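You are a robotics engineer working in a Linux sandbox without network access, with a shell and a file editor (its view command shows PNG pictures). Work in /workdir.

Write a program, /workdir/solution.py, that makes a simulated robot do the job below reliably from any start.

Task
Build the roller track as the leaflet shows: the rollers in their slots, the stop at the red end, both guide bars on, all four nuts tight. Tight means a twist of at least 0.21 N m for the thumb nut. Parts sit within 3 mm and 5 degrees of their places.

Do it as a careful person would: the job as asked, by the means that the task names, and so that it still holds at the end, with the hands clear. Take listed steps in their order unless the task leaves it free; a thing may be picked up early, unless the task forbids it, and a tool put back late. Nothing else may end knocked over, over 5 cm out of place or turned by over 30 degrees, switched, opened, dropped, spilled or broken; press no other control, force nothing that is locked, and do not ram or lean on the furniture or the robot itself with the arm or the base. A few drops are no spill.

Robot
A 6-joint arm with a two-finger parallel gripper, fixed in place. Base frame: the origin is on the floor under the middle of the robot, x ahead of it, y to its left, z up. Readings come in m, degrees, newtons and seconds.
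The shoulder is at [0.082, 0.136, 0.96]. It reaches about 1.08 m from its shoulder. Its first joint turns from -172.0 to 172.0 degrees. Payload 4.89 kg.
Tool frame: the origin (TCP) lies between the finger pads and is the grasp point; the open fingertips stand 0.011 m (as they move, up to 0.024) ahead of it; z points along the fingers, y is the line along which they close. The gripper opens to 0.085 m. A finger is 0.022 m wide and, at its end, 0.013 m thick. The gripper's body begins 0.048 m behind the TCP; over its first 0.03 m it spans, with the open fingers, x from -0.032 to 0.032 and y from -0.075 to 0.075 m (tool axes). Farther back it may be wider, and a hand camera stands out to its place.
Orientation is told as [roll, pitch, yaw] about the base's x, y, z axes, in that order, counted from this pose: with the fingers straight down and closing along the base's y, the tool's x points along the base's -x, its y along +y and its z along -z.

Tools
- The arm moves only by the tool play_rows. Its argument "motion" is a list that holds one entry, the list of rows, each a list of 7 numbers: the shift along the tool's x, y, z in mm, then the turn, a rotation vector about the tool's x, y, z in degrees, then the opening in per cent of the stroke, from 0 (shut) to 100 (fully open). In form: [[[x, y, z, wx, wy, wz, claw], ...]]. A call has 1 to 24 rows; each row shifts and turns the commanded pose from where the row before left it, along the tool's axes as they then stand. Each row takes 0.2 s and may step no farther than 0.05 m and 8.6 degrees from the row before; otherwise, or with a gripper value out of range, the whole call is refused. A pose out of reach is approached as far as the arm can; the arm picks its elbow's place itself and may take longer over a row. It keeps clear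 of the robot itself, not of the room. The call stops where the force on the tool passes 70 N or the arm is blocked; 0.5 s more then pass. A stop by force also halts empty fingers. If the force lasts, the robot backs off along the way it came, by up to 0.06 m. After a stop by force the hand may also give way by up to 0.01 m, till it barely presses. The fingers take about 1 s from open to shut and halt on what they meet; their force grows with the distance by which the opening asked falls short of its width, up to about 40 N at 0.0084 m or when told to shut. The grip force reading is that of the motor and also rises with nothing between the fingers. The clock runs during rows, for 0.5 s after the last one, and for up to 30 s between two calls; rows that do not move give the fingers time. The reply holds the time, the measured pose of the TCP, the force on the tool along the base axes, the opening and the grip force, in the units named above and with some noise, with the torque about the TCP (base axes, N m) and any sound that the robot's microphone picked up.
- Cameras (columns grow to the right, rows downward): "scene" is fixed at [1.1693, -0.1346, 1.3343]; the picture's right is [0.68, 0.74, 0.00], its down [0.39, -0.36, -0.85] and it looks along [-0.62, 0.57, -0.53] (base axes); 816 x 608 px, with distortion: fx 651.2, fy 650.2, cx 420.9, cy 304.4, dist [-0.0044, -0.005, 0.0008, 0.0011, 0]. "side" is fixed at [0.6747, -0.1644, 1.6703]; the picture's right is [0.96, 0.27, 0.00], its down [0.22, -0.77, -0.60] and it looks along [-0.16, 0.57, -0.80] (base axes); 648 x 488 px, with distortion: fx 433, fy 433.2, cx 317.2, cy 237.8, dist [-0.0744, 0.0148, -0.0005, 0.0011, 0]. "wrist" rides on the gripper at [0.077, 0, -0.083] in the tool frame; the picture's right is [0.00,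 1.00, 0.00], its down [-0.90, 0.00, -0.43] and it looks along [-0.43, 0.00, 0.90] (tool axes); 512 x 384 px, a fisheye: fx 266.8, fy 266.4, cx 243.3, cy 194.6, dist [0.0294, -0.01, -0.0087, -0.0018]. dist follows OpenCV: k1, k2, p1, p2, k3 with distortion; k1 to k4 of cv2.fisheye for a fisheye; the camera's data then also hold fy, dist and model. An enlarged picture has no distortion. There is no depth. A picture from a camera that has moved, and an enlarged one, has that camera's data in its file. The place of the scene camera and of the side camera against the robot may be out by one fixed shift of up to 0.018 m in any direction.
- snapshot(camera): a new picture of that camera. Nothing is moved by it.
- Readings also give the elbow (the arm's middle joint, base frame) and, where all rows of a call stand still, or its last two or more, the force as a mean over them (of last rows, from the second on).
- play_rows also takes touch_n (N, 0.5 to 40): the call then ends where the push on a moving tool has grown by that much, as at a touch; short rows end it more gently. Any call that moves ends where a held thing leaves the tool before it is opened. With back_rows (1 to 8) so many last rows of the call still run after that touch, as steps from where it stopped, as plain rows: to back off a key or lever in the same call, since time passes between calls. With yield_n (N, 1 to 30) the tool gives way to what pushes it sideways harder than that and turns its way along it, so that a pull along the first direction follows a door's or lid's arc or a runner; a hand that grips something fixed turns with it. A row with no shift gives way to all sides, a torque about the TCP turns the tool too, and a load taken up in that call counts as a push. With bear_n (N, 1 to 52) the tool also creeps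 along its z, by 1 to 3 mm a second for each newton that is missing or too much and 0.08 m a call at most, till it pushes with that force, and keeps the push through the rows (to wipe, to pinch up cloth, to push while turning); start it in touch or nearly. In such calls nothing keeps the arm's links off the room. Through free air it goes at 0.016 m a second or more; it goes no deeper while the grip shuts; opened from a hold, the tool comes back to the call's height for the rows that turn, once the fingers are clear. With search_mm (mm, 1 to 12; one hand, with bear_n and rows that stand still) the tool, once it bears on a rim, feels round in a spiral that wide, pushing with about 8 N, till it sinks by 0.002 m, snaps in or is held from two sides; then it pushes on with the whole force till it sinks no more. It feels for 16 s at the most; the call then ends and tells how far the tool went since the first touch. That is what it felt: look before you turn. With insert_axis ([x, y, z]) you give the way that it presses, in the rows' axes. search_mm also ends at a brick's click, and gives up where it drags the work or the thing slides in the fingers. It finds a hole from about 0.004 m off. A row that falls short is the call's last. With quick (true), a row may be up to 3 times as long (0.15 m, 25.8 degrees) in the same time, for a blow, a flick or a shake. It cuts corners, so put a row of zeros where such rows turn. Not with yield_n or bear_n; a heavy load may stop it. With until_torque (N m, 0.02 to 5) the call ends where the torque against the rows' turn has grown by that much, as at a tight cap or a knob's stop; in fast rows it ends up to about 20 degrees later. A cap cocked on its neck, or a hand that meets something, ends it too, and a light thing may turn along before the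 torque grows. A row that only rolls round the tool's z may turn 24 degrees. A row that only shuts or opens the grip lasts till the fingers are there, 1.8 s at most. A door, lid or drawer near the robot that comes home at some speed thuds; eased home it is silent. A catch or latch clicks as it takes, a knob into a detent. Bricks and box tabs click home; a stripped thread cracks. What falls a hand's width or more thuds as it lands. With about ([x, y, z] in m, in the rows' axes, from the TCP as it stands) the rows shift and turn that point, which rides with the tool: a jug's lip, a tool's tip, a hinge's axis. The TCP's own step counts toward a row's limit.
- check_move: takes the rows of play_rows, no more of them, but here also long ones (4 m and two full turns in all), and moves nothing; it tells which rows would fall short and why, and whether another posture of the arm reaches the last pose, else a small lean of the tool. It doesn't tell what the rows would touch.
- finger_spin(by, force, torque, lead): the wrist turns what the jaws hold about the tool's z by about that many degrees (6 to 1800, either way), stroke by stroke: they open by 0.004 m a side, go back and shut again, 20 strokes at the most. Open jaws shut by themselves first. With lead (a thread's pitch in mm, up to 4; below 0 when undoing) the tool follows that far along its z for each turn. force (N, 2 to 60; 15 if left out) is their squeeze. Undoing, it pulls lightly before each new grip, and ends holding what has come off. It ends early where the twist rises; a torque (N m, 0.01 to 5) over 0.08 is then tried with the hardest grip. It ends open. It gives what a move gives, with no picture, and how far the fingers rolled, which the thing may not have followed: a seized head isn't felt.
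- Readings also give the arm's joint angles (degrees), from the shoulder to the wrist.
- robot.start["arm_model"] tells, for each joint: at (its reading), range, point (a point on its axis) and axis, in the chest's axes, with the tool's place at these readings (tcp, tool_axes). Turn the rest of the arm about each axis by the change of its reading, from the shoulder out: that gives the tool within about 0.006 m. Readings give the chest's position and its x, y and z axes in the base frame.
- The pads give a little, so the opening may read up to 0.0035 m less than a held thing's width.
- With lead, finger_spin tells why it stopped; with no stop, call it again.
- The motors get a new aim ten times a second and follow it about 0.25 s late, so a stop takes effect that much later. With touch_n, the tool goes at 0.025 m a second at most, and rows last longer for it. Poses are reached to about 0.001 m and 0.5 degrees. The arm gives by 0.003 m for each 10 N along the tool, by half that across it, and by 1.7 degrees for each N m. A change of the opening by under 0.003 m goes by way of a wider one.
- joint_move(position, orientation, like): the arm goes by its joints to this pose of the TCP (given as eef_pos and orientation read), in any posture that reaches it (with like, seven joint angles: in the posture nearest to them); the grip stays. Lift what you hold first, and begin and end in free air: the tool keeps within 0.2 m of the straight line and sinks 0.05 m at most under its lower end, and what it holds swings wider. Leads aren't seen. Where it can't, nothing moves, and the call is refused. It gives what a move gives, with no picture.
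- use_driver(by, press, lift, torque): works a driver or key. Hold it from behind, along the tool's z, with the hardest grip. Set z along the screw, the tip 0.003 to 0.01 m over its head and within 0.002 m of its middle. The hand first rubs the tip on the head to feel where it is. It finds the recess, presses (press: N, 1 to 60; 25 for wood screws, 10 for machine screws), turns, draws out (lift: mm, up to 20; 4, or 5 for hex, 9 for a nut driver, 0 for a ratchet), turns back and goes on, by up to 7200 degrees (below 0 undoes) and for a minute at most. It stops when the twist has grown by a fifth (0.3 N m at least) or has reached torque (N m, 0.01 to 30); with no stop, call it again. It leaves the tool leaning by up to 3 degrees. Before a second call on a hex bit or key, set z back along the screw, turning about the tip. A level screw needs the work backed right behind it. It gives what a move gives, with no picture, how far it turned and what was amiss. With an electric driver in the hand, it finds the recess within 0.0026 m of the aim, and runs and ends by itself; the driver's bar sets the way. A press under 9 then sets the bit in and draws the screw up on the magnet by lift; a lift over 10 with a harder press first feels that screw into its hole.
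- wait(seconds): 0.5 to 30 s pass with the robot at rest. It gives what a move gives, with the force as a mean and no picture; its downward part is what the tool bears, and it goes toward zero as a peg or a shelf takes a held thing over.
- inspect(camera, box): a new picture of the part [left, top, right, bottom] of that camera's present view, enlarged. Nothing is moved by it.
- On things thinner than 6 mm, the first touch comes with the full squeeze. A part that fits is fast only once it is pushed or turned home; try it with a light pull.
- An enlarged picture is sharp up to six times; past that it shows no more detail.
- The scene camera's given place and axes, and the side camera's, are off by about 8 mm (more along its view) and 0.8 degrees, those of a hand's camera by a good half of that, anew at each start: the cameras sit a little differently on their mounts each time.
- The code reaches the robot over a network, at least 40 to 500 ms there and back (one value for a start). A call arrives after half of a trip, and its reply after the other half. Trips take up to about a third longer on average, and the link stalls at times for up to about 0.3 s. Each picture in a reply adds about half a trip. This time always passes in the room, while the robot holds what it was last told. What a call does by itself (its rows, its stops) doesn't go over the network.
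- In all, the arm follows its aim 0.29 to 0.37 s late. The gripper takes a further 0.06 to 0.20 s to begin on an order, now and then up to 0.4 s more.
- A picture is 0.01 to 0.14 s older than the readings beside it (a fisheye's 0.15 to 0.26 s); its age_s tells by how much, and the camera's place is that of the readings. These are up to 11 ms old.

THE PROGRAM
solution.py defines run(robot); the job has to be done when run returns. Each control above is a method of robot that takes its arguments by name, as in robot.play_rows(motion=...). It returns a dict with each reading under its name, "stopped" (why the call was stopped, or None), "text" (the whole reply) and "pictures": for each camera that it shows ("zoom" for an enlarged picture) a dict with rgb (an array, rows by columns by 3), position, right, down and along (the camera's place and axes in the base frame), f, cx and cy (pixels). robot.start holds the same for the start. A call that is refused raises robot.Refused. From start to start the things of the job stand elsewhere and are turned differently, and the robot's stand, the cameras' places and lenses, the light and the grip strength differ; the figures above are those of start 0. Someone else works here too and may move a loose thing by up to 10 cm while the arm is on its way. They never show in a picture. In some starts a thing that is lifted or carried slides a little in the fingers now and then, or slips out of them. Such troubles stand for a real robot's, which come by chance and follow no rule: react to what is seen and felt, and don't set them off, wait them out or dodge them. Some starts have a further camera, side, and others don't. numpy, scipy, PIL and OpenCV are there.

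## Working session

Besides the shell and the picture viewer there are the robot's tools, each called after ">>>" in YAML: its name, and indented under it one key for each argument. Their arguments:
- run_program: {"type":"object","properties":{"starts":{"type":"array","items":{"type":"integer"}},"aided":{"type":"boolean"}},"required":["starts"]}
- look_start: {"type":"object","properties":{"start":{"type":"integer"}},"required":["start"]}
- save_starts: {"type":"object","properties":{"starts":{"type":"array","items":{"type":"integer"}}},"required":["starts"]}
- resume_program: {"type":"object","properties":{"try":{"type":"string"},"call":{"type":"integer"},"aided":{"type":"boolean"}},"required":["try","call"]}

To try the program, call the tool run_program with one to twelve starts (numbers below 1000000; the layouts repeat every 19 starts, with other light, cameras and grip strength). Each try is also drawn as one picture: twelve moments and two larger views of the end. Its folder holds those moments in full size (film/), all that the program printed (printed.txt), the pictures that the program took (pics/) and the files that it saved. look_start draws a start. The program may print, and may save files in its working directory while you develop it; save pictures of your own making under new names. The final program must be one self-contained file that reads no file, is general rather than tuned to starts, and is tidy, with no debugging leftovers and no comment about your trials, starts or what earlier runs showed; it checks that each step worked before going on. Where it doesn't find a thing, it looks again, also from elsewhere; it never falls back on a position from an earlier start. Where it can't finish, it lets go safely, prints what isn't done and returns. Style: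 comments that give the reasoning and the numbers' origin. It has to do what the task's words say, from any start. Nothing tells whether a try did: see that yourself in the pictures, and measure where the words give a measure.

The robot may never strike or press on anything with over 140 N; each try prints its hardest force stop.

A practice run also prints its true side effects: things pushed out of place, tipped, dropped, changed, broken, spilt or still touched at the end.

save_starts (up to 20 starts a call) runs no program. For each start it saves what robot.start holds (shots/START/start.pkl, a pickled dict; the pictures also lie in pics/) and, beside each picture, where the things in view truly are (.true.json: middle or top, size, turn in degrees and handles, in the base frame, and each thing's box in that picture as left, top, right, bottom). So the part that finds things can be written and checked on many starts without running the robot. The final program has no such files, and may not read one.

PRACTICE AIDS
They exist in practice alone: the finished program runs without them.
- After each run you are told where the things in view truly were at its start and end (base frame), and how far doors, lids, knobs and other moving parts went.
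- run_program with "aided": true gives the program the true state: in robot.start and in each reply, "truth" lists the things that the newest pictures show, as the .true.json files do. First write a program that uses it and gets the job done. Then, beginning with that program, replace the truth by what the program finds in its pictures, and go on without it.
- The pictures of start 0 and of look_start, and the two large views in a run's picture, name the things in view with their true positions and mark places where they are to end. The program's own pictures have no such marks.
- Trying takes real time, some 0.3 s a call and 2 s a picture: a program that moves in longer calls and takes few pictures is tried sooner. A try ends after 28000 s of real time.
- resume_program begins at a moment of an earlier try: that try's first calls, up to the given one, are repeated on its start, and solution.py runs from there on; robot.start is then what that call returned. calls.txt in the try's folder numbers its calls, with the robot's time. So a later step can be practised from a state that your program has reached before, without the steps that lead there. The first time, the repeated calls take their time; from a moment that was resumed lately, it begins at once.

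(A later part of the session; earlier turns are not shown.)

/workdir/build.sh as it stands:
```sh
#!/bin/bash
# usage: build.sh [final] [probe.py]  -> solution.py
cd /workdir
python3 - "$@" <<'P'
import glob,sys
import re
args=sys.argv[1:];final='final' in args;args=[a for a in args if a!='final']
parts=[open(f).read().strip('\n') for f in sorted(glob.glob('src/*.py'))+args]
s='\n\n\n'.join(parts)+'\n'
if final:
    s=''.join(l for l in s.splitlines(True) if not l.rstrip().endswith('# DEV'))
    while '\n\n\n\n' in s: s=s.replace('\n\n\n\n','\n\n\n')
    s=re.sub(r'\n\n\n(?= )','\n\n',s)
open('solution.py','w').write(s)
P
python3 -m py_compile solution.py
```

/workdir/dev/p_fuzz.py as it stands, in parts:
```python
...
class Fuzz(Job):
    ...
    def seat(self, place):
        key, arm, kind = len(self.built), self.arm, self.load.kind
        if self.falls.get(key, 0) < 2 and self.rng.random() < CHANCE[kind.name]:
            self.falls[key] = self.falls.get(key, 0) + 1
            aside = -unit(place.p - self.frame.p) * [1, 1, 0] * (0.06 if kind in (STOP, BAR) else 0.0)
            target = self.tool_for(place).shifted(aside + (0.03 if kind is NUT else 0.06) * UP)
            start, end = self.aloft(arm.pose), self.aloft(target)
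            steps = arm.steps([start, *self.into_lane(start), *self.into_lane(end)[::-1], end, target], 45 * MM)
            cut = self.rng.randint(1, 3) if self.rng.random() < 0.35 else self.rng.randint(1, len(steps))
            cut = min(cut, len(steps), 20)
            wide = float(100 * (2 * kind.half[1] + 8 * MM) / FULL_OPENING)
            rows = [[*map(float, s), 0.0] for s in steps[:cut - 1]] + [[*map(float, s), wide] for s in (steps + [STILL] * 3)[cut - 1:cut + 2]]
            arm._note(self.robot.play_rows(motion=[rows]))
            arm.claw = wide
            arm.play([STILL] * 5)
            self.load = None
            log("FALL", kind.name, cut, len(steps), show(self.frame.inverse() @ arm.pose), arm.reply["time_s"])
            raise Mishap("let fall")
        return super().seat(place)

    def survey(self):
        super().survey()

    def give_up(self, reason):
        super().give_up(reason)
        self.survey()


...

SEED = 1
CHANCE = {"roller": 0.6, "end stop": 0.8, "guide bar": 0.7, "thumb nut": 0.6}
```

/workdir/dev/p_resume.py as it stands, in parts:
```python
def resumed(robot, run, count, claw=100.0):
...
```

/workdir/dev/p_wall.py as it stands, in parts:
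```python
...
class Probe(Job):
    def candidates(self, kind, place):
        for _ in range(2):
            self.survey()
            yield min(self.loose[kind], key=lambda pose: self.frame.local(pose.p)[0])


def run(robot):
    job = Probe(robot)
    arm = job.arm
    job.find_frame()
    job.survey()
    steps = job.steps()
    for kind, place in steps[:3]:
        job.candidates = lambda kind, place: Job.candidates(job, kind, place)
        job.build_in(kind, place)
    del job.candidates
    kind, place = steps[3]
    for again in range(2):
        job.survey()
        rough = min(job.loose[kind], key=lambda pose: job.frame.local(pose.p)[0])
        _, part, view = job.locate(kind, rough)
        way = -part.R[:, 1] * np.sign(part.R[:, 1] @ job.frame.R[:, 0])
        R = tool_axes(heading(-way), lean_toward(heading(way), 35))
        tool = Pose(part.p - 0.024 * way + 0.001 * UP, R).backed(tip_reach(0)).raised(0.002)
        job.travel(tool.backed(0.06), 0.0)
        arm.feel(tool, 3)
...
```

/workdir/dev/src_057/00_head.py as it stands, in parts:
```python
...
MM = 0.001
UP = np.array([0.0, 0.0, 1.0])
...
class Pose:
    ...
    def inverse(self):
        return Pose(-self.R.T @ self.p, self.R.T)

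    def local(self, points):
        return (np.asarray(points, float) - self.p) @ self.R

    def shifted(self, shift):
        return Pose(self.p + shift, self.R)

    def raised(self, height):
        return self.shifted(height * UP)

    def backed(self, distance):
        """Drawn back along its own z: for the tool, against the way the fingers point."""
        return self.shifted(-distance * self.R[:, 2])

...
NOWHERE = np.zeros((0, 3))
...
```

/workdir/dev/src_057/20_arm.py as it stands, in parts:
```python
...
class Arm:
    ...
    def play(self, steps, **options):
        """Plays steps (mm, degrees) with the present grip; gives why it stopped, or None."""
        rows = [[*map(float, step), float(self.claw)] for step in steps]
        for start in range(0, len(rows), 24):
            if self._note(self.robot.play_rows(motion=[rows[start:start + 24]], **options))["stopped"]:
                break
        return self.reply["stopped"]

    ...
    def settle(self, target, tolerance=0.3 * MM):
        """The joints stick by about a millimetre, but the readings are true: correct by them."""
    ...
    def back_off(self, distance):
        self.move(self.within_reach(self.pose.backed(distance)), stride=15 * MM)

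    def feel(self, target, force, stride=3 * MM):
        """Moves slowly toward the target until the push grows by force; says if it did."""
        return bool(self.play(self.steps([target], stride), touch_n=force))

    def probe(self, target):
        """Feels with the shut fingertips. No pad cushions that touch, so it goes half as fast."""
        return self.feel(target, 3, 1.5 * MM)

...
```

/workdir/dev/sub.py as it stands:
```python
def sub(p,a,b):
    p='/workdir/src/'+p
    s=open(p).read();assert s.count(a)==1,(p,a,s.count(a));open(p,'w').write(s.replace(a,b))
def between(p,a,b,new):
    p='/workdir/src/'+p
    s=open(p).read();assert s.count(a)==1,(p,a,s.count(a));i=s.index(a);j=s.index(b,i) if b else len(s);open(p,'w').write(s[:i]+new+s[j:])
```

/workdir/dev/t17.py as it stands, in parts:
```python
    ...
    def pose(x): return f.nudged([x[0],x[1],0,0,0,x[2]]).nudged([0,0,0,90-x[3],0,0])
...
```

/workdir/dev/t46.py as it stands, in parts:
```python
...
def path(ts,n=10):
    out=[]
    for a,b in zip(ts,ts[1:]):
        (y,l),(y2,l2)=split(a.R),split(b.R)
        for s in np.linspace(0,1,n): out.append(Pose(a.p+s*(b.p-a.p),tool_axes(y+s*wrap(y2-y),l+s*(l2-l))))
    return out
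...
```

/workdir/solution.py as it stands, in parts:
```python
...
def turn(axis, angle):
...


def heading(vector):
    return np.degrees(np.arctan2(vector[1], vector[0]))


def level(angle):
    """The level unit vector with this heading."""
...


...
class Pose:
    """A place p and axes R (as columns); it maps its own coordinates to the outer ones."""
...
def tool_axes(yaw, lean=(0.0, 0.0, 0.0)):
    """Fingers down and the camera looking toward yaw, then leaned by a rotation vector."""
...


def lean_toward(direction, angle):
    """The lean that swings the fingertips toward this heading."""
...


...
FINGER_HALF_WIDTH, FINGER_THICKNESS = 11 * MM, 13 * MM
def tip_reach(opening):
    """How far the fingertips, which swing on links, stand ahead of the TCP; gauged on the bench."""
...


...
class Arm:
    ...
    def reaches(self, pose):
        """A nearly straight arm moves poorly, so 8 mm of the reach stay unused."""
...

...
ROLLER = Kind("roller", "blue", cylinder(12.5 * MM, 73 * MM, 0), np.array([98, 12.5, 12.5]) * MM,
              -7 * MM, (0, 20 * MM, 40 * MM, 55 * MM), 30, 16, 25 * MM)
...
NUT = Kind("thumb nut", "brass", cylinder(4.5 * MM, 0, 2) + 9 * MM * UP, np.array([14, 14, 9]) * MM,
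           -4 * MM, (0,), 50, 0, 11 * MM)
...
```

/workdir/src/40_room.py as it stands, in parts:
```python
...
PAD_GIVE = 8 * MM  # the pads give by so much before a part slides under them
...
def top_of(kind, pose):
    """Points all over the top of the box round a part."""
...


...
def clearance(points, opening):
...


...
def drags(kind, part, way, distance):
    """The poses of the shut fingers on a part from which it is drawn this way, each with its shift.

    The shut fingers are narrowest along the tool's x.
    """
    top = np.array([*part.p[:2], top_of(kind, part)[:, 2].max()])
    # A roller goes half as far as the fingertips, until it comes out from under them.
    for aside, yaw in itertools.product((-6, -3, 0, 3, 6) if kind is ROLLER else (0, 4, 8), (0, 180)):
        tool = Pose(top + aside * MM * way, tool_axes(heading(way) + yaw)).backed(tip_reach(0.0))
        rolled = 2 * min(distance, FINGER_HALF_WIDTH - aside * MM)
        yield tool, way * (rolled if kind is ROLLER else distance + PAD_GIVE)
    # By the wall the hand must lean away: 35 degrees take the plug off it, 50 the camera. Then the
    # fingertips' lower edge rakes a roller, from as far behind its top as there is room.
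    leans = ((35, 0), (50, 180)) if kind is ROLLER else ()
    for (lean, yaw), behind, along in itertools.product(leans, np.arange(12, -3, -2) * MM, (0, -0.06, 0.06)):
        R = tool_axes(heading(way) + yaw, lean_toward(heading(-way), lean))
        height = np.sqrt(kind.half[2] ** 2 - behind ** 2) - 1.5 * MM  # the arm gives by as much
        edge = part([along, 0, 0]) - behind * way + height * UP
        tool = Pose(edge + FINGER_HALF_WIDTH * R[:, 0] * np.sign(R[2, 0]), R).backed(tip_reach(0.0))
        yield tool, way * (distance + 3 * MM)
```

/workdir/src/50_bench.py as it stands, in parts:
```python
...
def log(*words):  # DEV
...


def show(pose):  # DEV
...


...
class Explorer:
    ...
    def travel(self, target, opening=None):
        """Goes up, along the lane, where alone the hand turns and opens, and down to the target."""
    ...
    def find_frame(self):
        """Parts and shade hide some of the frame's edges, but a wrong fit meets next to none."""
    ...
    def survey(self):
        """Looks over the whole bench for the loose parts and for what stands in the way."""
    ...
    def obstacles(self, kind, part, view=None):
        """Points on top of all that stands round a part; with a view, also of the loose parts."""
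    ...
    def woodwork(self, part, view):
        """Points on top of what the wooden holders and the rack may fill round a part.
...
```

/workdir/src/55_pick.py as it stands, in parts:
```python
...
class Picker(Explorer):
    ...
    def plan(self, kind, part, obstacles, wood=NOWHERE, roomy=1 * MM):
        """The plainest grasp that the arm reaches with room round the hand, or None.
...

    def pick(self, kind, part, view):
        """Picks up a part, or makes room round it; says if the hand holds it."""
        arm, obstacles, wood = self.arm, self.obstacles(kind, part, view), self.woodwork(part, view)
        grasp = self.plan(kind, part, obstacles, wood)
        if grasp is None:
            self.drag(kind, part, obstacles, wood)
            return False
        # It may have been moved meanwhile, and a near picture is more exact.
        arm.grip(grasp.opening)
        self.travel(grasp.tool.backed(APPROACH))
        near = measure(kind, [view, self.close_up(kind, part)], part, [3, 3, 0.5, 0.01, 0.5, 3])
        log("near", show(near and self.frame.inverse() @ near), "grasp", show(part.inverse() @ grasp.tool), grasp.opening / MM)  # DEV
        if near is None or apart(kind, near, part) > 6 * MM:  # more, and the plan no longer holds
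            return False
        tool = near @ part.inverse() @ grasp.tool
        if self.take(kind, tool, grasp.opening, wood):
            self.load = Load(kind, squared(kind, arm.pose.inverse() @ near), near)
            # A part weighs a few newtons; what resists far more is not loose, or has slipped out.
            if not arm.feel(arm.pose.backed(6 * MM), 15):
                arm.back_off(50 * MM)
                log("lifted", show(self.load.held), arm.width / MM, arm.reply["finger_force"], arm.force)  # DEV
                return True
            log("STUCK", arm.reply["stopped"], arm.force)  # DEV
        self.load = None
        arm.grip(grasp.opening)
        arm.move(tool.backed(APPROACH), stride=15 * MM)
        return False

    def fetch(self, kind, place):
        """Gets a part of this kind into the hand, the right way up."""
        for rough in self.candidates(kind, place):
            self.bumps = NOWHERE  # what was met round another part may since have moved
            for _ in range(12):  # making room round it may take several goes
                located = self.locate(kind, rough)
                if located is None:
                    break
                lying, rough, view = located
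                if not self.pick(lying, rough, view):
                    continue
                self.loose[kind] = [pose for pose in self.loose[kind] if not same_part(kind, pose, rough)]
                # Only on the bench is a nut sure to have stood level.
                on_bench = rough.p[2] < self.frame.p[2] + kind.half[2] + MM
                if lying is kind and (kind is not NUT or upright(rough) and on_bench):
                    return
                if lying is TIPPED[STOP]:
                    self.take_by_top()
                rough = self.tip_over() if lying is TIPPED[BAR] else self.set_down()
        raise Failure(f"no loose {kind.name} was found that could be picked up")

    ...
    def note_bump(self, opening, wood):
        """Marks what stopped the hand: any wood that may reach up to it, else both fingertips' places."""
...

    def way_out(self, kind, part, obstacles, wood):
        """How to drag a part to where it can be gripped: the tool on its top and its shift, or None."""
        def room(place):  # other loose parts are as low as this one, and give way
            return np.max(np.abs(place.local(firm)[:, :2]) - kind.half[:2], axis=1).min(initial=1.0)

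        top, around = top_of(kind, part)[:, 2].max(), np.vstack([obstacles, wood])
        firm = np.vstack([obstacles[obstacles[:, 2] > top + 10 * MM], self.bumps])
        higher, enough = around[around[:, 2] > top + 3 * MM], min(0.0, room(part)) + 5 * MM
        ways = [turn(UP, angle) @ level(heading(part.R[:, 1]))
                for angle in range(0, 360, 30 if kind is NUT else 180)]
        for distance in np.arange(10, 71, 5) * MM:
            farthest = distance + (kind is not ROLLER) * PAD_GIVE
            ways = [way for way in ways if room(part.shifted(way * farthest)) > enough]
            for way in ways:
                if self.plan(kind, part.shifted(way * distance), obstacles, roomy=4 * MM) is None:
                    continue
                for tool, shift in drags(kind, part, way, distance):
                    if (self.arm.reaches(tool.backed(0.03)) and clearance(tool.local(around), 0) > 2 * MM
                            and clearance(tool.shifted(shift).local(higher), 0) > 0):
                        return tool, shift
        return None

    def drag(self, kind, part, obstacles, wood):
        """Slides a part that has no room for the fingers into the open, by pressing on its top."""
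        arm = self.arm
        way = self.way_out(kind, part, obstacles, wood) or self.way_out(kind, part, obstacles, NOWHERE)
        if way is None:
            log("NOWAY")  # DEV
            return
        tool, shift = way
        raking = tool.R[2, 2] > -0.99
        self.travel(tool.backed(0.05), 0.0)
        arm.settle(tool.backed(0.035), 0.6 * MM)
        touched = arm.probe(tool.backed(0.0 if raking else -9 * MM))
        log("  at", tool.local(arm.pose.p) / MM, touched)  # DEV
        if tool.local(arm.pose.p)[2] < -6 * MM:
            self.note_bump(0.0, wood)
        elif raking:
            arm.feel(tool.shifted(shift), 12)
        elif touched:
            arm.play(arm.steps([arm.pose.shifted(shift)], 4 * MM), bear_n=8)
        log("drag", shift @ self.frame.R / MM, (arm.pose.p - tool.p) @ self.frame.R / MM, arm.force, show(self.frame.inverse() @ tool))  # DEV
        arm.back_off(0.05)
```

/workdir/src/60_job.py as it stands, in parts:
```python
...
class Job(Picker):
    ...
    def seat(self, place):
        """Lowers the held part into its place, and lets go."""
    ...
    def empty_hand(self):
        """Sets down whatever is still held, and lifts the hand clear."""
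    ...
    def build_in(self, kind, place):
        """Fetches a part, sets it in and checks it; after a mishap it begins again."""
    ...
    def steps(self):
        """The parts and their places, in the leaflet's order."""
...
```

```bash
cd /workdir; d=$(ls -d runs/061*); echo $d; cat $d/log.txt | grep -vE "^  trial|^take|^lifted|^in hand|^seat|^sits|^survey" | sed -E 's/^locate roller True \[[^]]*\] \[[^]]*\]/loc/' | cut -c1-200 | uniq | head -44
```

```text
runs/061_start17
loc [-479.3 14.8 12.5] [0.0 0.0 88.5]
push None [-0.3 -1.6  5.3] [-516.2 14.8 37.8] [179.9 -35.3 178.7]
WALL 0.06 [([-537.0, 65.0, 12.0], 133.0, 90)]
loc [-536.9 65.3 12.5] [0.0 0.0 87.8]
  at [-0.95  0.55  0.71] False
drag [47.97 -1.82  0.  ] [48.4  -1.56 -1.33] [-0.7  0.1 -0.1] [-527.4 125.0 46.6] [180.0 50.0 -2.2]
loc [-523.1 64.9 12.5] [0.0 0.0 -92.2]
  at [-0.52  0.1  -1.94] False
drag [32.98 -1.27  0.  ] [32.75 -1.34 -0.85] [-0.8 -1.  -0.6] [-515.5 124.7 45.8] [180.0 50.0 -2.2]
loc [-508.5 64.9 12.5] [0.0 0.0 -92.2]
  at [ 0.25  0.51 -0.94] True
drag [17.99 -0.71  0.  ] [18.17 -0.35 -0.98] [ 0.3  1.1 -0.4] [-501.5 124.7 49.4] [180.0 -35.0 177.8]
loc [-503.1 64.3 12.5] [0.0 0.0 88.0]
  at [ 0.54 -0.07  0.73] False
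drag [12.99 -0.45  0.  ] [11.65 -0.68 -0.39] [-0.2  0.3  1. ] [-504.4 124.4 46.5] [-180.0 -35.0 178.0]
loc [-496.5 64.3 12.5] [0.0 0.0 -97.4]
near [-496.3 64.0 12.2] [-0.0 0.3 -97.4] grasp [-55.0 4.0 18.9] [-168.0 0.0 180.0] 31.0
GOT
loc [-493.7 63.9 12.5] [0.0 0.0 82.8]
push None [0.9 0.1 1.1] [-515.2 66.0 37.3] [180.0 -34.7 173.0]
WALL 0.05 [([-543.0, 70.0, 12.0], 132.0, 135)]
loc [-542.5 69.5 12.5] [0.0 0.0 86.9]
NOWAY
loc [-542.9 69.7 12.5] [0.0 0.0 -93.0]
NOWAY
loc [-543.0 70.0 12.5] [0.0 0.0 -92.9]
NOWAY
loc [-542.9 70.0 12.5] [0.0 0.0 -92.9]
NOWAY
loc [-542.8 69.7 12.5] [0.0 0.0 -93.0]
NOWAY
loc [-542.9 70.0 12.5] [0.0 0.0 -92.9]
NOWAY
loc [-543.2 69.9 12.5] [0.0 0.0 -92.9]
NOWAY
loc [-543.2 70.0 12.5] [0.0 0.0 -92.8]
NOWAY
loc [-543.0 69.9 12.5] [0.0 0.0 -92.9]
NOWAY
loc [-542.9 69.9 12.5] [0.0 0.0 -93.0]
NOWAY
loc [-542.9 70.0 12.5] [0.0 0.0 -92.9]
NOWAY
loc [-542.9 70.1 12.5] [0.0 0.0 -92.9]
```

```bash
cd /workdir
python3 - <<'P'
import sys;sys.path.insert(0,'dev')
from sub import *
sub('55_pick.py','''    def way_out(self, kind, part, obstacles, wood):
''','''    def way_out(self, kind, part, obstacles, wood, margin):
''')
sub('55_pick.py','''clearance(tool.local(around), 0) > 2 * MM
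                            and clearance(tool.shifted(shift).local(higher), 0) > 0):''','''clearance(tool.local(around), 0) > margin
                            and clearance(tool.shifted(shift).local(higher), 0) > margin - 2 * MM):''')
between('55_pick.py','    def drag(self',None,'''    def drag(self, kind, part, obstacles, wood):
        """Draws a part that has no room for the fingers into the open; says if there was a way."""
        arm = self.arm
        # The wood and the wall are taken to be larger than they are: at need, go nearer by touch.
        way = (self.way_out(kind, part, obstacles, wood, 2 * MM)
               or self.way_out(kind, part, obstacles, NOWHERE, -3 * MM))
        if way is None:
            log("NOWAY")  # DEV
            return False
        tool, shift = way
        raking = tool.R[2, 2] > -0.99
        self.travel(tool.backed(0.05), 0.0)
        arm.settle(tool.backed(0.035), 0.6 * MM)
        touched = arm.probe(tool.raised(-3 * MM if raking else -9 * MM))
        log("  at", tool.local(arm.pose.p) / MM, touched)  # DEV
        if tool.local(arm.pose.p)[2] < -6 * MM:
            self.note_bump(0.0, wood)
        elif raking:  # bearing along the leaned fingers would push it back to the wall
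            arm.feel(arm.pose.shifted(shift).raised(-2 * MM), 15)
        elif touched:
            arm.play(arm.steps([arm.pose.shifted(shift)], 4 * MM), bear_n=8)
        log("drag", shift @ self.frame.R / MM, (arm.pose.p - tool.p) @ self.frame.R / MM, arm.force, show(self.frame.inverse() @ tool))  # DEV
        arm.back_off(0.05)
        return True
''')
sub('40_room.py','''        height = np.sqrt(kind.half[2] ** 2 - behind ** 2) - 1.5 * MM  # the arm gives by as much
        edge = part([along, 0, 0]) - behind * way + height * UP
''','''        edge = part([along, 0, 0]) - behind * way + np.sqrt(kind.half[2] ** 2 - behind ** 2) * UP
''')
between('55_pick.py','    def pick(self','        # It may have been moved meanwhile','''    def pick(self, kind, part, view, grasp, wood):
        """Picks up a part; says if the hand holds it."""
        arm = self.arm
''')
sub('55_pick.py','''                if not self.pick(lying, rough, view):
                    continue
''','''                obstacles, wood = self.obstacles(lying, rough, view), self.woodwork(rough, view)
                grasp = self.plan(lying, rough, obstacles, wood)
                if grasp is None and not self.drag(lying, rough, obstacles, wood):
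                    break
                if grasp is None or not self.pick(lying, rough, view, grasp, wood):
                    continue
''')
P
cat > dev/p_wall3.py <<'P'
def candidates(job, kind, place):
    job.survey()
    yield min(job.loose[kind], key=lambda pose: job.frame.local(pose.p)[0])


def run(robot):
    job = resumed(robot, "060_start17", 3, 0.0)
    job.candidates = lambda kind, place: candidates(job, kind, place)
    kind, place = job.places[3]
    try:
        job.fetch(kind, place)
        log("GOT")
        job.seat(place)
    except (Failure, Mishap) as e:
        log("FAILED", e)
        job.empty_hand()
P
./build.sh dev/p_resume.py dev/p_wall3.py; awk '$4=="snapshot"{if(p=="snapshot")print} {p=$4}' runs/061_start17/calls.txt | head -3; sed -n '1,400p' runs/061_start17/calls.txt | awk '{printf "%s:%s%s ", $1, int($2), substr($4,1,1)}' | cut -c1-2400
```

```text
1:1p 2:4p 3:4s 4:9p 5:9s 6:13p 7:14w 8:14i 9:18p 10:19w 11:19i 12:21p 13:22w 14:22i 15:24p 16:25w 17:26i 18:29p 19:30w 20:30i 21:33p 22:34w 23:34i 24:37p 25:38w 26:38i 27:41p 28:42w 29:42i 30:44p 31:45w 32:45i 33:47p 34:52p 35:58p 36:59p 37:60p 38:65p 39:67p 40:70p 41:70s 42:73p 43:73s 44:77p 45:77s 46:81p 47:81s 48:85p 49:85s 50:88p 51:88s 52:93p 53:95p 54:98p 55:98s 56:100p 57:100s 58:105p 59:107p 60:107i 61:110p 62:113p 63:114p 64:116p 65:117p 66:119p 67:120p 68:122p 69:125p 70:125i 71:128p 72:129p 73:131p 74:132p 75:133p 76:135p 77:138p 78:139p 79:141p 80:141i 81:144p 82:146p 83:149p 84:149s 85:150p 86:151s 87:154p 88:156p 89:156i 90:158p 91:159p 92:161p 93:162p 94:163p 95:166p 96:168p 97:170p 98:172p 99:175p 100:175i 101:177p 102:179p 103:180p 104:181p 105:183p 106:184p 107:187p 108:189p 109:191p 110:191i 111:193p 112:195p 113:198p 114:198s 115:200p 116:200s 117:203p 118:205p 119:205i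 120:207p 121:210p 122:212p 123:213p 124:215p 125:216p 126:218p 127:219p 128:221p 129:224p 130:224i 131:227p 132:228p 133:230p 134:231p 135:234p 136:235p 137:237p 138:237i 139:238s 140:239p 141:241p 142:245p 143:245s 144:249p 145:249s 146:253p 147:253s 148:257p 149:257s 150:260p 151:260s 152:264p 153:264s 154:268p 155:270p 156:274p 157:274s 158:276p 159:276s 160:279p 161:281p 162:286p 163:291p 164:297p 165:302p 166:304p 167:306p 168:308p 169:308s 170:310p 171:313p 172:318p 173:318s 174:321p 175:321s 176:325p 177:325s 178:329p 179:329s 180:332p 181:332s 182:336p 183:336s 184:344p 185:346p 186:350p 187:350s 188:351p 189:351s 190:383p 191:386p 192:391p 193:392p 194:398p 195:402p 196:404p 197:408p 198:410p 199:415p 200:415s 201:416p 202:417s 203:431p 204:433p 205:438p 206:440p 207:441p 208:443p 209:448p 210:451p 211:453p 212:457p 213:459p 214:464p 215:464s 216:466p 217:466s 218:476p 219:478p 220:484p 221:488p 222:490p 223:496p 224:498p 225:500p 226:504p 227:506p 228:510p 229:510s 230:512p 231:512s 232:520p 233:522p 234:527p 235:528p 236:530p 237:535p 238:537p 239:539p 240:543p 241:545p 242:551p 243:555p 244:555s 245:557p 246:557s 247:562p 248:564p 249:564i 250:566p 251:569p 252:571p 253:573p 254:574p 255:576p 256:578p 257:580p 258:582p 259:583p 260:585p 261:587p 262:589p 263:592p 264:597p 265:600p 266:600s 267:603p 268:603s 269:607p 270:607s 271:611p 272:611s 273:614p 274:614s 275:618p 276:618s 277:623p 278:624p 279:628p 280:628s 281:630p 282:630s 283:633p 284:635p 285:640p 286
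```

```bash
cd /workdir; sed -n '283,294p' runs/061_start17/calls.txt | tr '\n' ';'
```

```text
283 633.8 s play_rows;284 635.9 s play_rows;285 640.3 s play_rows;286 645.1 s play_rows;287 650.7 s play_rows;288 655.1 s play_rows;289 657.1 s play_rows;290 659.5 s play_rows;291 659.5 s snapshot;292 661.8 s play_rows;293 664.3 s play_rows;294 668.9 s play_rows;
```

>>> resume_program:
  try: "061_start17"
  call: 290
  aided: true

```text
start 17: the program ran to its end; ended at 1524 s after 200 calls; force stops 0; side effects: none; picture: runs/062_start17/film.png
truly, at the start (base frame, m): track roller middle [0.021, 0.757, 0.752], turned -46.0 degrees; track roller middle [0.09, 0.667, 0.766], turned -45.0 degrees; track roller middle [0.129, 0.627, 0.766], turned -45.0 degrees; track roller middle [0.188, 0.552, 0.752], turned 130.0 degrees; track roller middle [0.508, 0.204, 0.766], turned -38.0 degrees; track roller middle [0.552, 0.17, 0.766], turned -38.0 degrees; track roller middle [0.596, 0.135, 0.766], turned -38.0 degrees; track roller middle [0.711, 0.14, 0.752], turned 139.0 degrees; end stop middle [0.23, 0.826, 0.761], turned 83.0 degrees; guide bar middle [0.554, 0.579, 0.748], turned -44.0 degrees; guide bar middle [0.445, 0.565, 0.748], turned -39.0 degrees; thumb nut middle [0.691, 0.353, 0.749], turned 112.0 degrees; thumb nut middle [0.704, 0.296, 0.749], turned 128.0 degrees; thumb nut middle [0.78, 0.475, 0.749], turned -35.0 degrees; thumb nut middle [0.825, 0.378, 0.749], turned 176.0 degrees; roller holder middle [0.11, 0.647, 0.755], turned -45.0 degrees
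truly, at the end (base frame, m): track roller middle [0.01, 0.841, 0.752], turned 135.0 degrees; track roller middle [0.255, 0.503, 0.776], turned -45.0 degrees; track roller middle [0.286, 0.471, 0.776], turned -45.0 degrees; track roller middle [0.317, 0.438, 0.776], turned 135.0 degrees; track roller middle [0.508, 0.204, 0.766], turned -38.0 degrees; track roller middle [0.552, 0.17, 0.766], turned -38.0 degrees; track roller middle [0.596, 0.135, 0.766], turned -38.0 degrees; track roller middle [0.711, 0.14, 0.752], turned 139.0 degrees; end stop middle [0.23, 0.826, 0.761], turned 83.0 degrees; guide bar middle [0.554, 0.579, 0.748], turned -44.0 degrees; guide bar middle [0.445, 0.565, 0.748], turned -39.0 degrees; thumb nut middle [0.691, 0.353, 0.749], turned 112.0 degrees; thumb nut middle [0.704, 0.296, 0.749], turned 128.0 degrees; thumb nut middle [0.78, 0.475, 0.749], turned -35.0 degrees; thumb nut middle [0.825, 0.378, 0.749], turned 176.0 degrees; roller holder middle [0.11, 0.647, 0.755], turned -45.0 degrees
```

```bash
cd /workdir; d=$(ls -d runs/062*); echo $d; cat $d/log.txt | grep -vE "^  trial|^take|^lifted|^in hand|^seat|^sits|^survey" | sed -E 's/^locate roller True \[[^]]*\] \[[^]]*\]/loc/' | cut -c1-200 | uniq | head -44
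```

```text
runs/062_start17
loc [-546.8 66.1 12.5] [0.0 0.0 89.9]
  at [ 2.5  -0.02 -1.28] True
drag [58.   -0.07  0.  ] [60.43 -0.97 -2.09] [1.  0.1 0.6] [-535.5 66.0 48.8] [180.0 50.0 -0.1]
loc [-547.1 66.0 12.5] [0.0 0.0 89.8]
  at [ 2.28  0.05 -1.03] True
drag [58.   -0.21  0.  ] [59.81 -0.47 -2.39] [ 0.  -0.4 -0.1] [-535.9 66.0 48.8] [180.0 50.0 -0.2]
loc [-546.7 66.3 12.5] [0.0 0.0 90.0]
  at [ 2.68 -1.06 -1.19] True
drag [ 5.8e+01 -1.0e-02  0.0e+00] [60.69  0.86 -2.39] [-0.1 -0.1 -0.4] [-535.4 66.3 48.8] [180.0 50.0 -0.0]
loc [-547.0 66.1 12.5] [0.0 0.0 89.8]
  at [ 2.08 -0.18 -0.48] True
drag [58.   -0.17  0.  ] [59.83 -0.67 -1.99] [-0.1 -0.5  0.2] [-535.7 66.1 48.8] [180.0 50.0 -0.2]
loc [-546.9 65.8 12.5] [0.0 0.0 89.8]
  at [ 2.06 -1.63 -0.6 ] True
drag [58.   -0.18  0.  ] [59.84  0.57 -1.59] [-0.7 -1.4 -0.5] [-535.7 65.8 48.8] [180.0 50.0 -0.2]
loc [-546.9 66.0 12.5] [0.0 0.0 89.9]
  at [ 2.19 -0.11 -0.46] True
drag [58.   -0.07  0.  ] [ 5.995e+01  5.000e-02 -1.890e+00] [-0.1 -0.2  0.9] [-535.6 66.0 48.8] [180.0 50.0 -0.1]
loc [-546.6 66.3 12.5] [0.0 0.0 90.1]
  at [ 1.88  0.62 -0.4 ] True
drag [58.    0.11  0.  ] [59.85 -0.26 -2.29] [-0.1 -0.1  0.3] [-535.4 66.3 48.8] [180.0 50.0 0.1]
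loc [-547.2 66.7 12.5] [0.0 0.0 -90.2]
  at [ 2.24  0.63 -0.98] True
drag [58.  -0.2  0. ] [60.24 -0.55 -1.89] [ 0.5 -0.5 -0.2] [-536.0 66.7 48.8] [180.0 50.0 -0.2]
loc [-546.7 66.1 12.5] [0.0 0.0 90.0]
  at [ 2.06  0.35 -0.45] True
drag [ 5.8e+01 -3.0e-02  0.0e+00] [59.08  0.22 -1.79] [-0.7 -0.3  0. ] [-535.5 66.1 48.8] [180.0 50.0 -0.0]
loc [-546.8 66.1 12.5] [0.0 0.0 89.9]
  at [ 2.6  -0.7  -0.95] True
drag [58.  -0.1  0. ] [60.38  0.14 -2.09] [0.  0.4 0.4] [-535.6 66.1 48.8] [180.0 50.0 -0.1]
loc [-546.8 66.3 12.5] [0.0 0.0 90.0]
  at [ 1.89 -0.48 -0.56] True
drag [5.8e+01 2.0e-02 0.0e+00] [59.49 -0.21 -1.89] [-1.1 -0.9 -0.2] [-535.5 66.3 48.8] [180.0 50.0 0.0]
loc [-547.5 66.8 12.5] [0.0 0.0 -90.0]
  at [ 2.4  -0.49 -1.18] True
drag [ 5.8e+01 -4.0e-02  0.0e+00] [60.57  0.22 -1.69] [-0.2 -0.4 -1. ] [-536.2 66.8 48.8] [180.0 50.0 -0.0]
FAILED no loose roller was found that could be picked up
```

```bash
cd /workdir; python3 - <<'P'
import sys;sys.path.insert(0,'dev')
from sub import *
between('55_pick.py','    def way_out(self','        tool, shift = way\n','''    def way_out(self, kind, part, obstacles, wood):
        """How to drag a part to where it can be gripped: the tool on it and its shift, or None."""
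        def room(place):  # other loose parts are as low as this one, and give way
            return np.max(np.abs(place.local(firm)[:, :2]) - kind.half[:2], axis=1).min(initial=1.0)

        top = top_of(kind, part)[:, 2].max()
        firm = np.vstack([obstacles[obstacles[:, 2] > top + 10 * MM], self.bumps])
        goals, enough = [], min(0.0, room(part)) + 5 * MM
        for angle in range(0, 360, 30 if kind is NUT else 180):
            way = turn(UP, angle) @ level(heading(part.R[:, 1]))
            for distance in np.array([10, 15, 20, 30, 40, 55, 70]) * MM:
                if room(part.shifted(way * (distance + (kind is not ROLLER) * PAD_GIVE))) < enough:
                    break
                if self.plan(kind, part.shifted(way * distance), obstacles, roomy=4 * MM) is not None:
                    goals.append((distance, angle, way))
                    break
        # The wood and the wall are taken to be larger than they are: at need, go nearer by touch.
        for around, margin in ((np.vstack([obstacles, wood]), 2 * MM), (obstacles, -3 * MM)):
            higher = around[around[:, 2] > top + 3 * MM]
            for distance, _, way in sorted(goals):
                for tool, shift in drags(kind, part, way, distance):
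                    if (self.arm.reaches(tool.backed(0.03)) and clearance(tool.local(around), 0) > margin
                            and clearance(tool.shifted(shift).local(higher), 0) > margin - 4 * MM):
                        return tool, shift
        return None

    def drag(self, kind, part, obstacles, wood):
        """Draws a part that has no room for the fingers into the open; says if there was a way."""
        arm, way = self.arm, self.way_out(kind, part, obstacles, wood)
        if way is None:
            log("NOWAY")  # DEV
            return False
''')
between('40_room.py','    # By the wall the hand must lean',None,'''    if kind is not ROLLER:
        return

    def leaned(lean, yaw, point, edge):  # with the fingertips' lower (1) or upper (-1) edge at the point
        R = tool_axes(heading(way) + yaw, lean_toward(heading(-way), lean))
        return Pose(point + edge * FINGER_HALF_WIDTH * R[:, 0] * np.sign(R[2, 0]), R).backed(tip_reach(0.0))

    # By the wall the hand must lean away: 35 degrees take the plug off it, 50 the camera. Then the
    # lower edge rakes the roller, from as far behind its top as there is room.
    leans = ((35, 0), (50, 180))
    for lean, behind, along in itertools.product(leans, np.arange(12, 1, -2) * MM, (0, -0.06, 0.06)):
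        rim = np.sqrt(kind.half[2] ** 2 - behind ** 2) * UP - behind * way
        yield leaned(*lean, part([along, 0, 0]) + rim, 1), way * (distance + 3 * MM)
    # One that lies flush swings out when an end of its axle is pushed toward the wall.
    for lean, end in itertools.product(leans, (-1, 1)):
        yield leaned(*lean, part([end * kind.half[0], 0, 0]) + 7 * MM * UP, -1), -5 * MM * way
''')
P
./build.sh dev/p_resume.py dev/p_wall3.py; sed -i 's/for _ in range(12):  # making/for _ in range(7):  # making/' solution.py
```

```text
(no output)
```

>>> resume_program:
  try: "061_start17"
  call: 290
  aided: true

```text
start 17: the program ran to its end; ended at 910 s after 93 calls; force stops 0; side effects: none; picture: runs/063_start17/film.png
truly, at the start (base frame, m): track roller middle [0.021, 0.757, 0.752], turned -46.0 degrees; track roller middle [0.09, 0.667, 0.766], turned -45.0 degrees; track roller middle [0.129, 0.627, 0.766], turned -45.0 degrees; track roller middle [0.188, 0.552, 0.752], turned 130.0 degrees; track roller middle [0.508, 0.204, 0.766], turned -38.0 degrees; track roller middle [0.552, 0.17, 0.766], turned -38.0 degrees; track roller middle [0.596, 0.135, 0.766], turned -38.0 degrees; track roller middle [0.711, 0.14, 0.752], turned 139.0 degrees; end stop middle [0.23, 0.826, 0.761], turned 83.0 degrees; guide bar middle [0.554, 0.579, 0.748], turned -44.0 degrees; guide bar middle [0.445, 0.565, 0.748], turned -39.0 degrees; thumb nut middle [0.691, 0.353, 0.749], turned 112.0 degrees; thumb nut middle [0.704, 0.296, 0.749], turned 128.0 degrees; thumb nut middle [0.78, 0.475, 0.749], turned -35.0 degrees; thumb nut middle [0.825, 0.378, 0.749], turned 176.0 degrees; roller holder middle [0.11, 0.647, 0.755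], turned -45.0 degrees
truly, at the end (base frame, m): track roller middle [0.223, 0.535, 0.776], turned 135.0 degrees; track roller middle [0.255, 0.503, 0.776], turned -45.0 degrees; track roller middle [0.286, 0.471, 0.776], turned -45.0 degrees; track roller middle [0.317, 0.438, 0.776], turned 135.0 degrees; track roller middle [0.508, 0.204, 0.766], turned -38.0 degrees; track roller middle [0.552, 0.17, 0.766], turned -38.0 degrees; track roller middle [0.596, 0.135, 0.766], turned -38.0 degrees; track roller middle [0.711, 0.14, 0.752], turned 139.0 degrees; end stop middle [0.23, 0.826, 0.761], turned 83.0 degrees; guide bar middle [0.554, 0.579, 0.748], turned -44.0 degrees; guide bar middle [0.445, 0.565, 0.748], turned -39.0 degrees; thumb nut middle [0.691, 0.353, 0.749], turned 112.0 degrees; thumb nut middle [0.704, 0.296, 0.749], turned 128.0 degrees; thumb nut middle [0.78, 0.475, 0.749], turned -35.0 degrees; thumb nut middle [0.825, 0.378, 0.749], turned 176.0 degrees; roller holder middle [0.11, 0.647, 0.755], turned -45.0 degrees
```

```bash
cd /workdir; d=$(ls -d runs/063*); echo $d; cat $d/log.txt | grep -vE "^  trial|^take|^lifted|^in hand|^sits|^survey" | sed -E 's/^locate roller True \[[^]]*\] \[[^]]*\]/loc/' | cut -c1-200 | uniq | head -44
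```

```text
runs/063_start17
loc [-546.8 66.1 12.5] [0.0 0.0 89.9]
  at [ 1.73 -0.41  0.64] True
drag [-5.    0.01  0.  ] [-4.19  0.69 -2.73] [ 1.6 -1.1  3.7] [-521.6 -32.0 26.4] [180.0 50.0 -0.1]
loc [-523.7 63.5 12.5] [0.0 0.0 -109.0]
  at [-1.41 -0.04 -6.26] True
BUMP 4 [-506.6 121.0 46.2] [-180.0 -34.9 161.1] 0.0
drag [21.75 -7.49  0.  ] [ 4.47 -1.59  4.32] [ 0.2 -0.9  0.5] [-511.1 122.6 41.9] [180.0 -35.0 161.0]
loc [-523.3 63.6 12.5] [0.0 0.0 -109.5]
  at [-0.91  0.14  0.32] True
drag [21.68 -7.67  0.  ] [22.92 -8.12 -3.28] [-0.8  0.8  2.2] [-508.3 121.9 45.9] [-180.0 -35.0 160.5]
loc [-507.6 56.9 12.5] [0.0 0.0 -120.1]
near [-507.8 56.3 12.0] [0.0 0.1 -120.0] grasp [-55.0 0.0 15.8] [180.0 0.0 180.0] 37.0
GOT
seat [ 0.32 -0.87  6.17] [ 0.2 -0.1 -2.1] [ 0.   -0.02  0.06] touched
search [ 0.04 -0.73  0.87] [-3.7 -6.1  1.5] None
```

```bash
cd /workdir
python3 - <<'P'
s=open('dev/p_fuzz.py').read()
s=s.replace('''if self.falls.get(key, 0) < 2 and self.rng.random() < CHANCE[kind.name]:''','''if self.falls.get(key, 0) < FALLS[kind.name]:''')
s=s.replace('''key, arm, kind = len(self.built), self.arm''','''key, arm, kind = self.key, self.arm''')
s=s.replace('''    def survey(self):
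        super().survey()

    def give_up(self, reason):
        super().give_up(reason)
        self.survey()
''','''    def candidates(self, kind, place):
        self.looks = 0
        for rough in super().candidates(kind, place):
            if self.looks > 1:
                return
            yield rough

    def survey(self):
        self.looks = getattr(self, "looks", 0) + 1
        super().survey()

    def build(self):
        self.find_frame()
        self.survey()
        for self.key, step in enumerate(self.steps()):
            try:
                self.build_in(*step)
            except Failure as e:
                log("FAILED", e)
                self.empty_hand()
                if step[0] is not NUT:
                    continue
                break
        self.survey()
''')
s=s.replace('''SEED = 1
CHANCE = {"roller": 0.6, "end stop": 0.8, "guide bar": 0.7, "thumb nut": 0.6}''','''SEED = 2
FALLS = {"roller": 0, "end stop": 2, "guide bar": 2, "thumb nut": 2}''')
s=s.replace("< 0.35 else","< 0.25 else")
open('dev/p_fuzz.py','w').write(s)
P
./build.sh dev/p_fuzz.py
```

```text
(no output)
```

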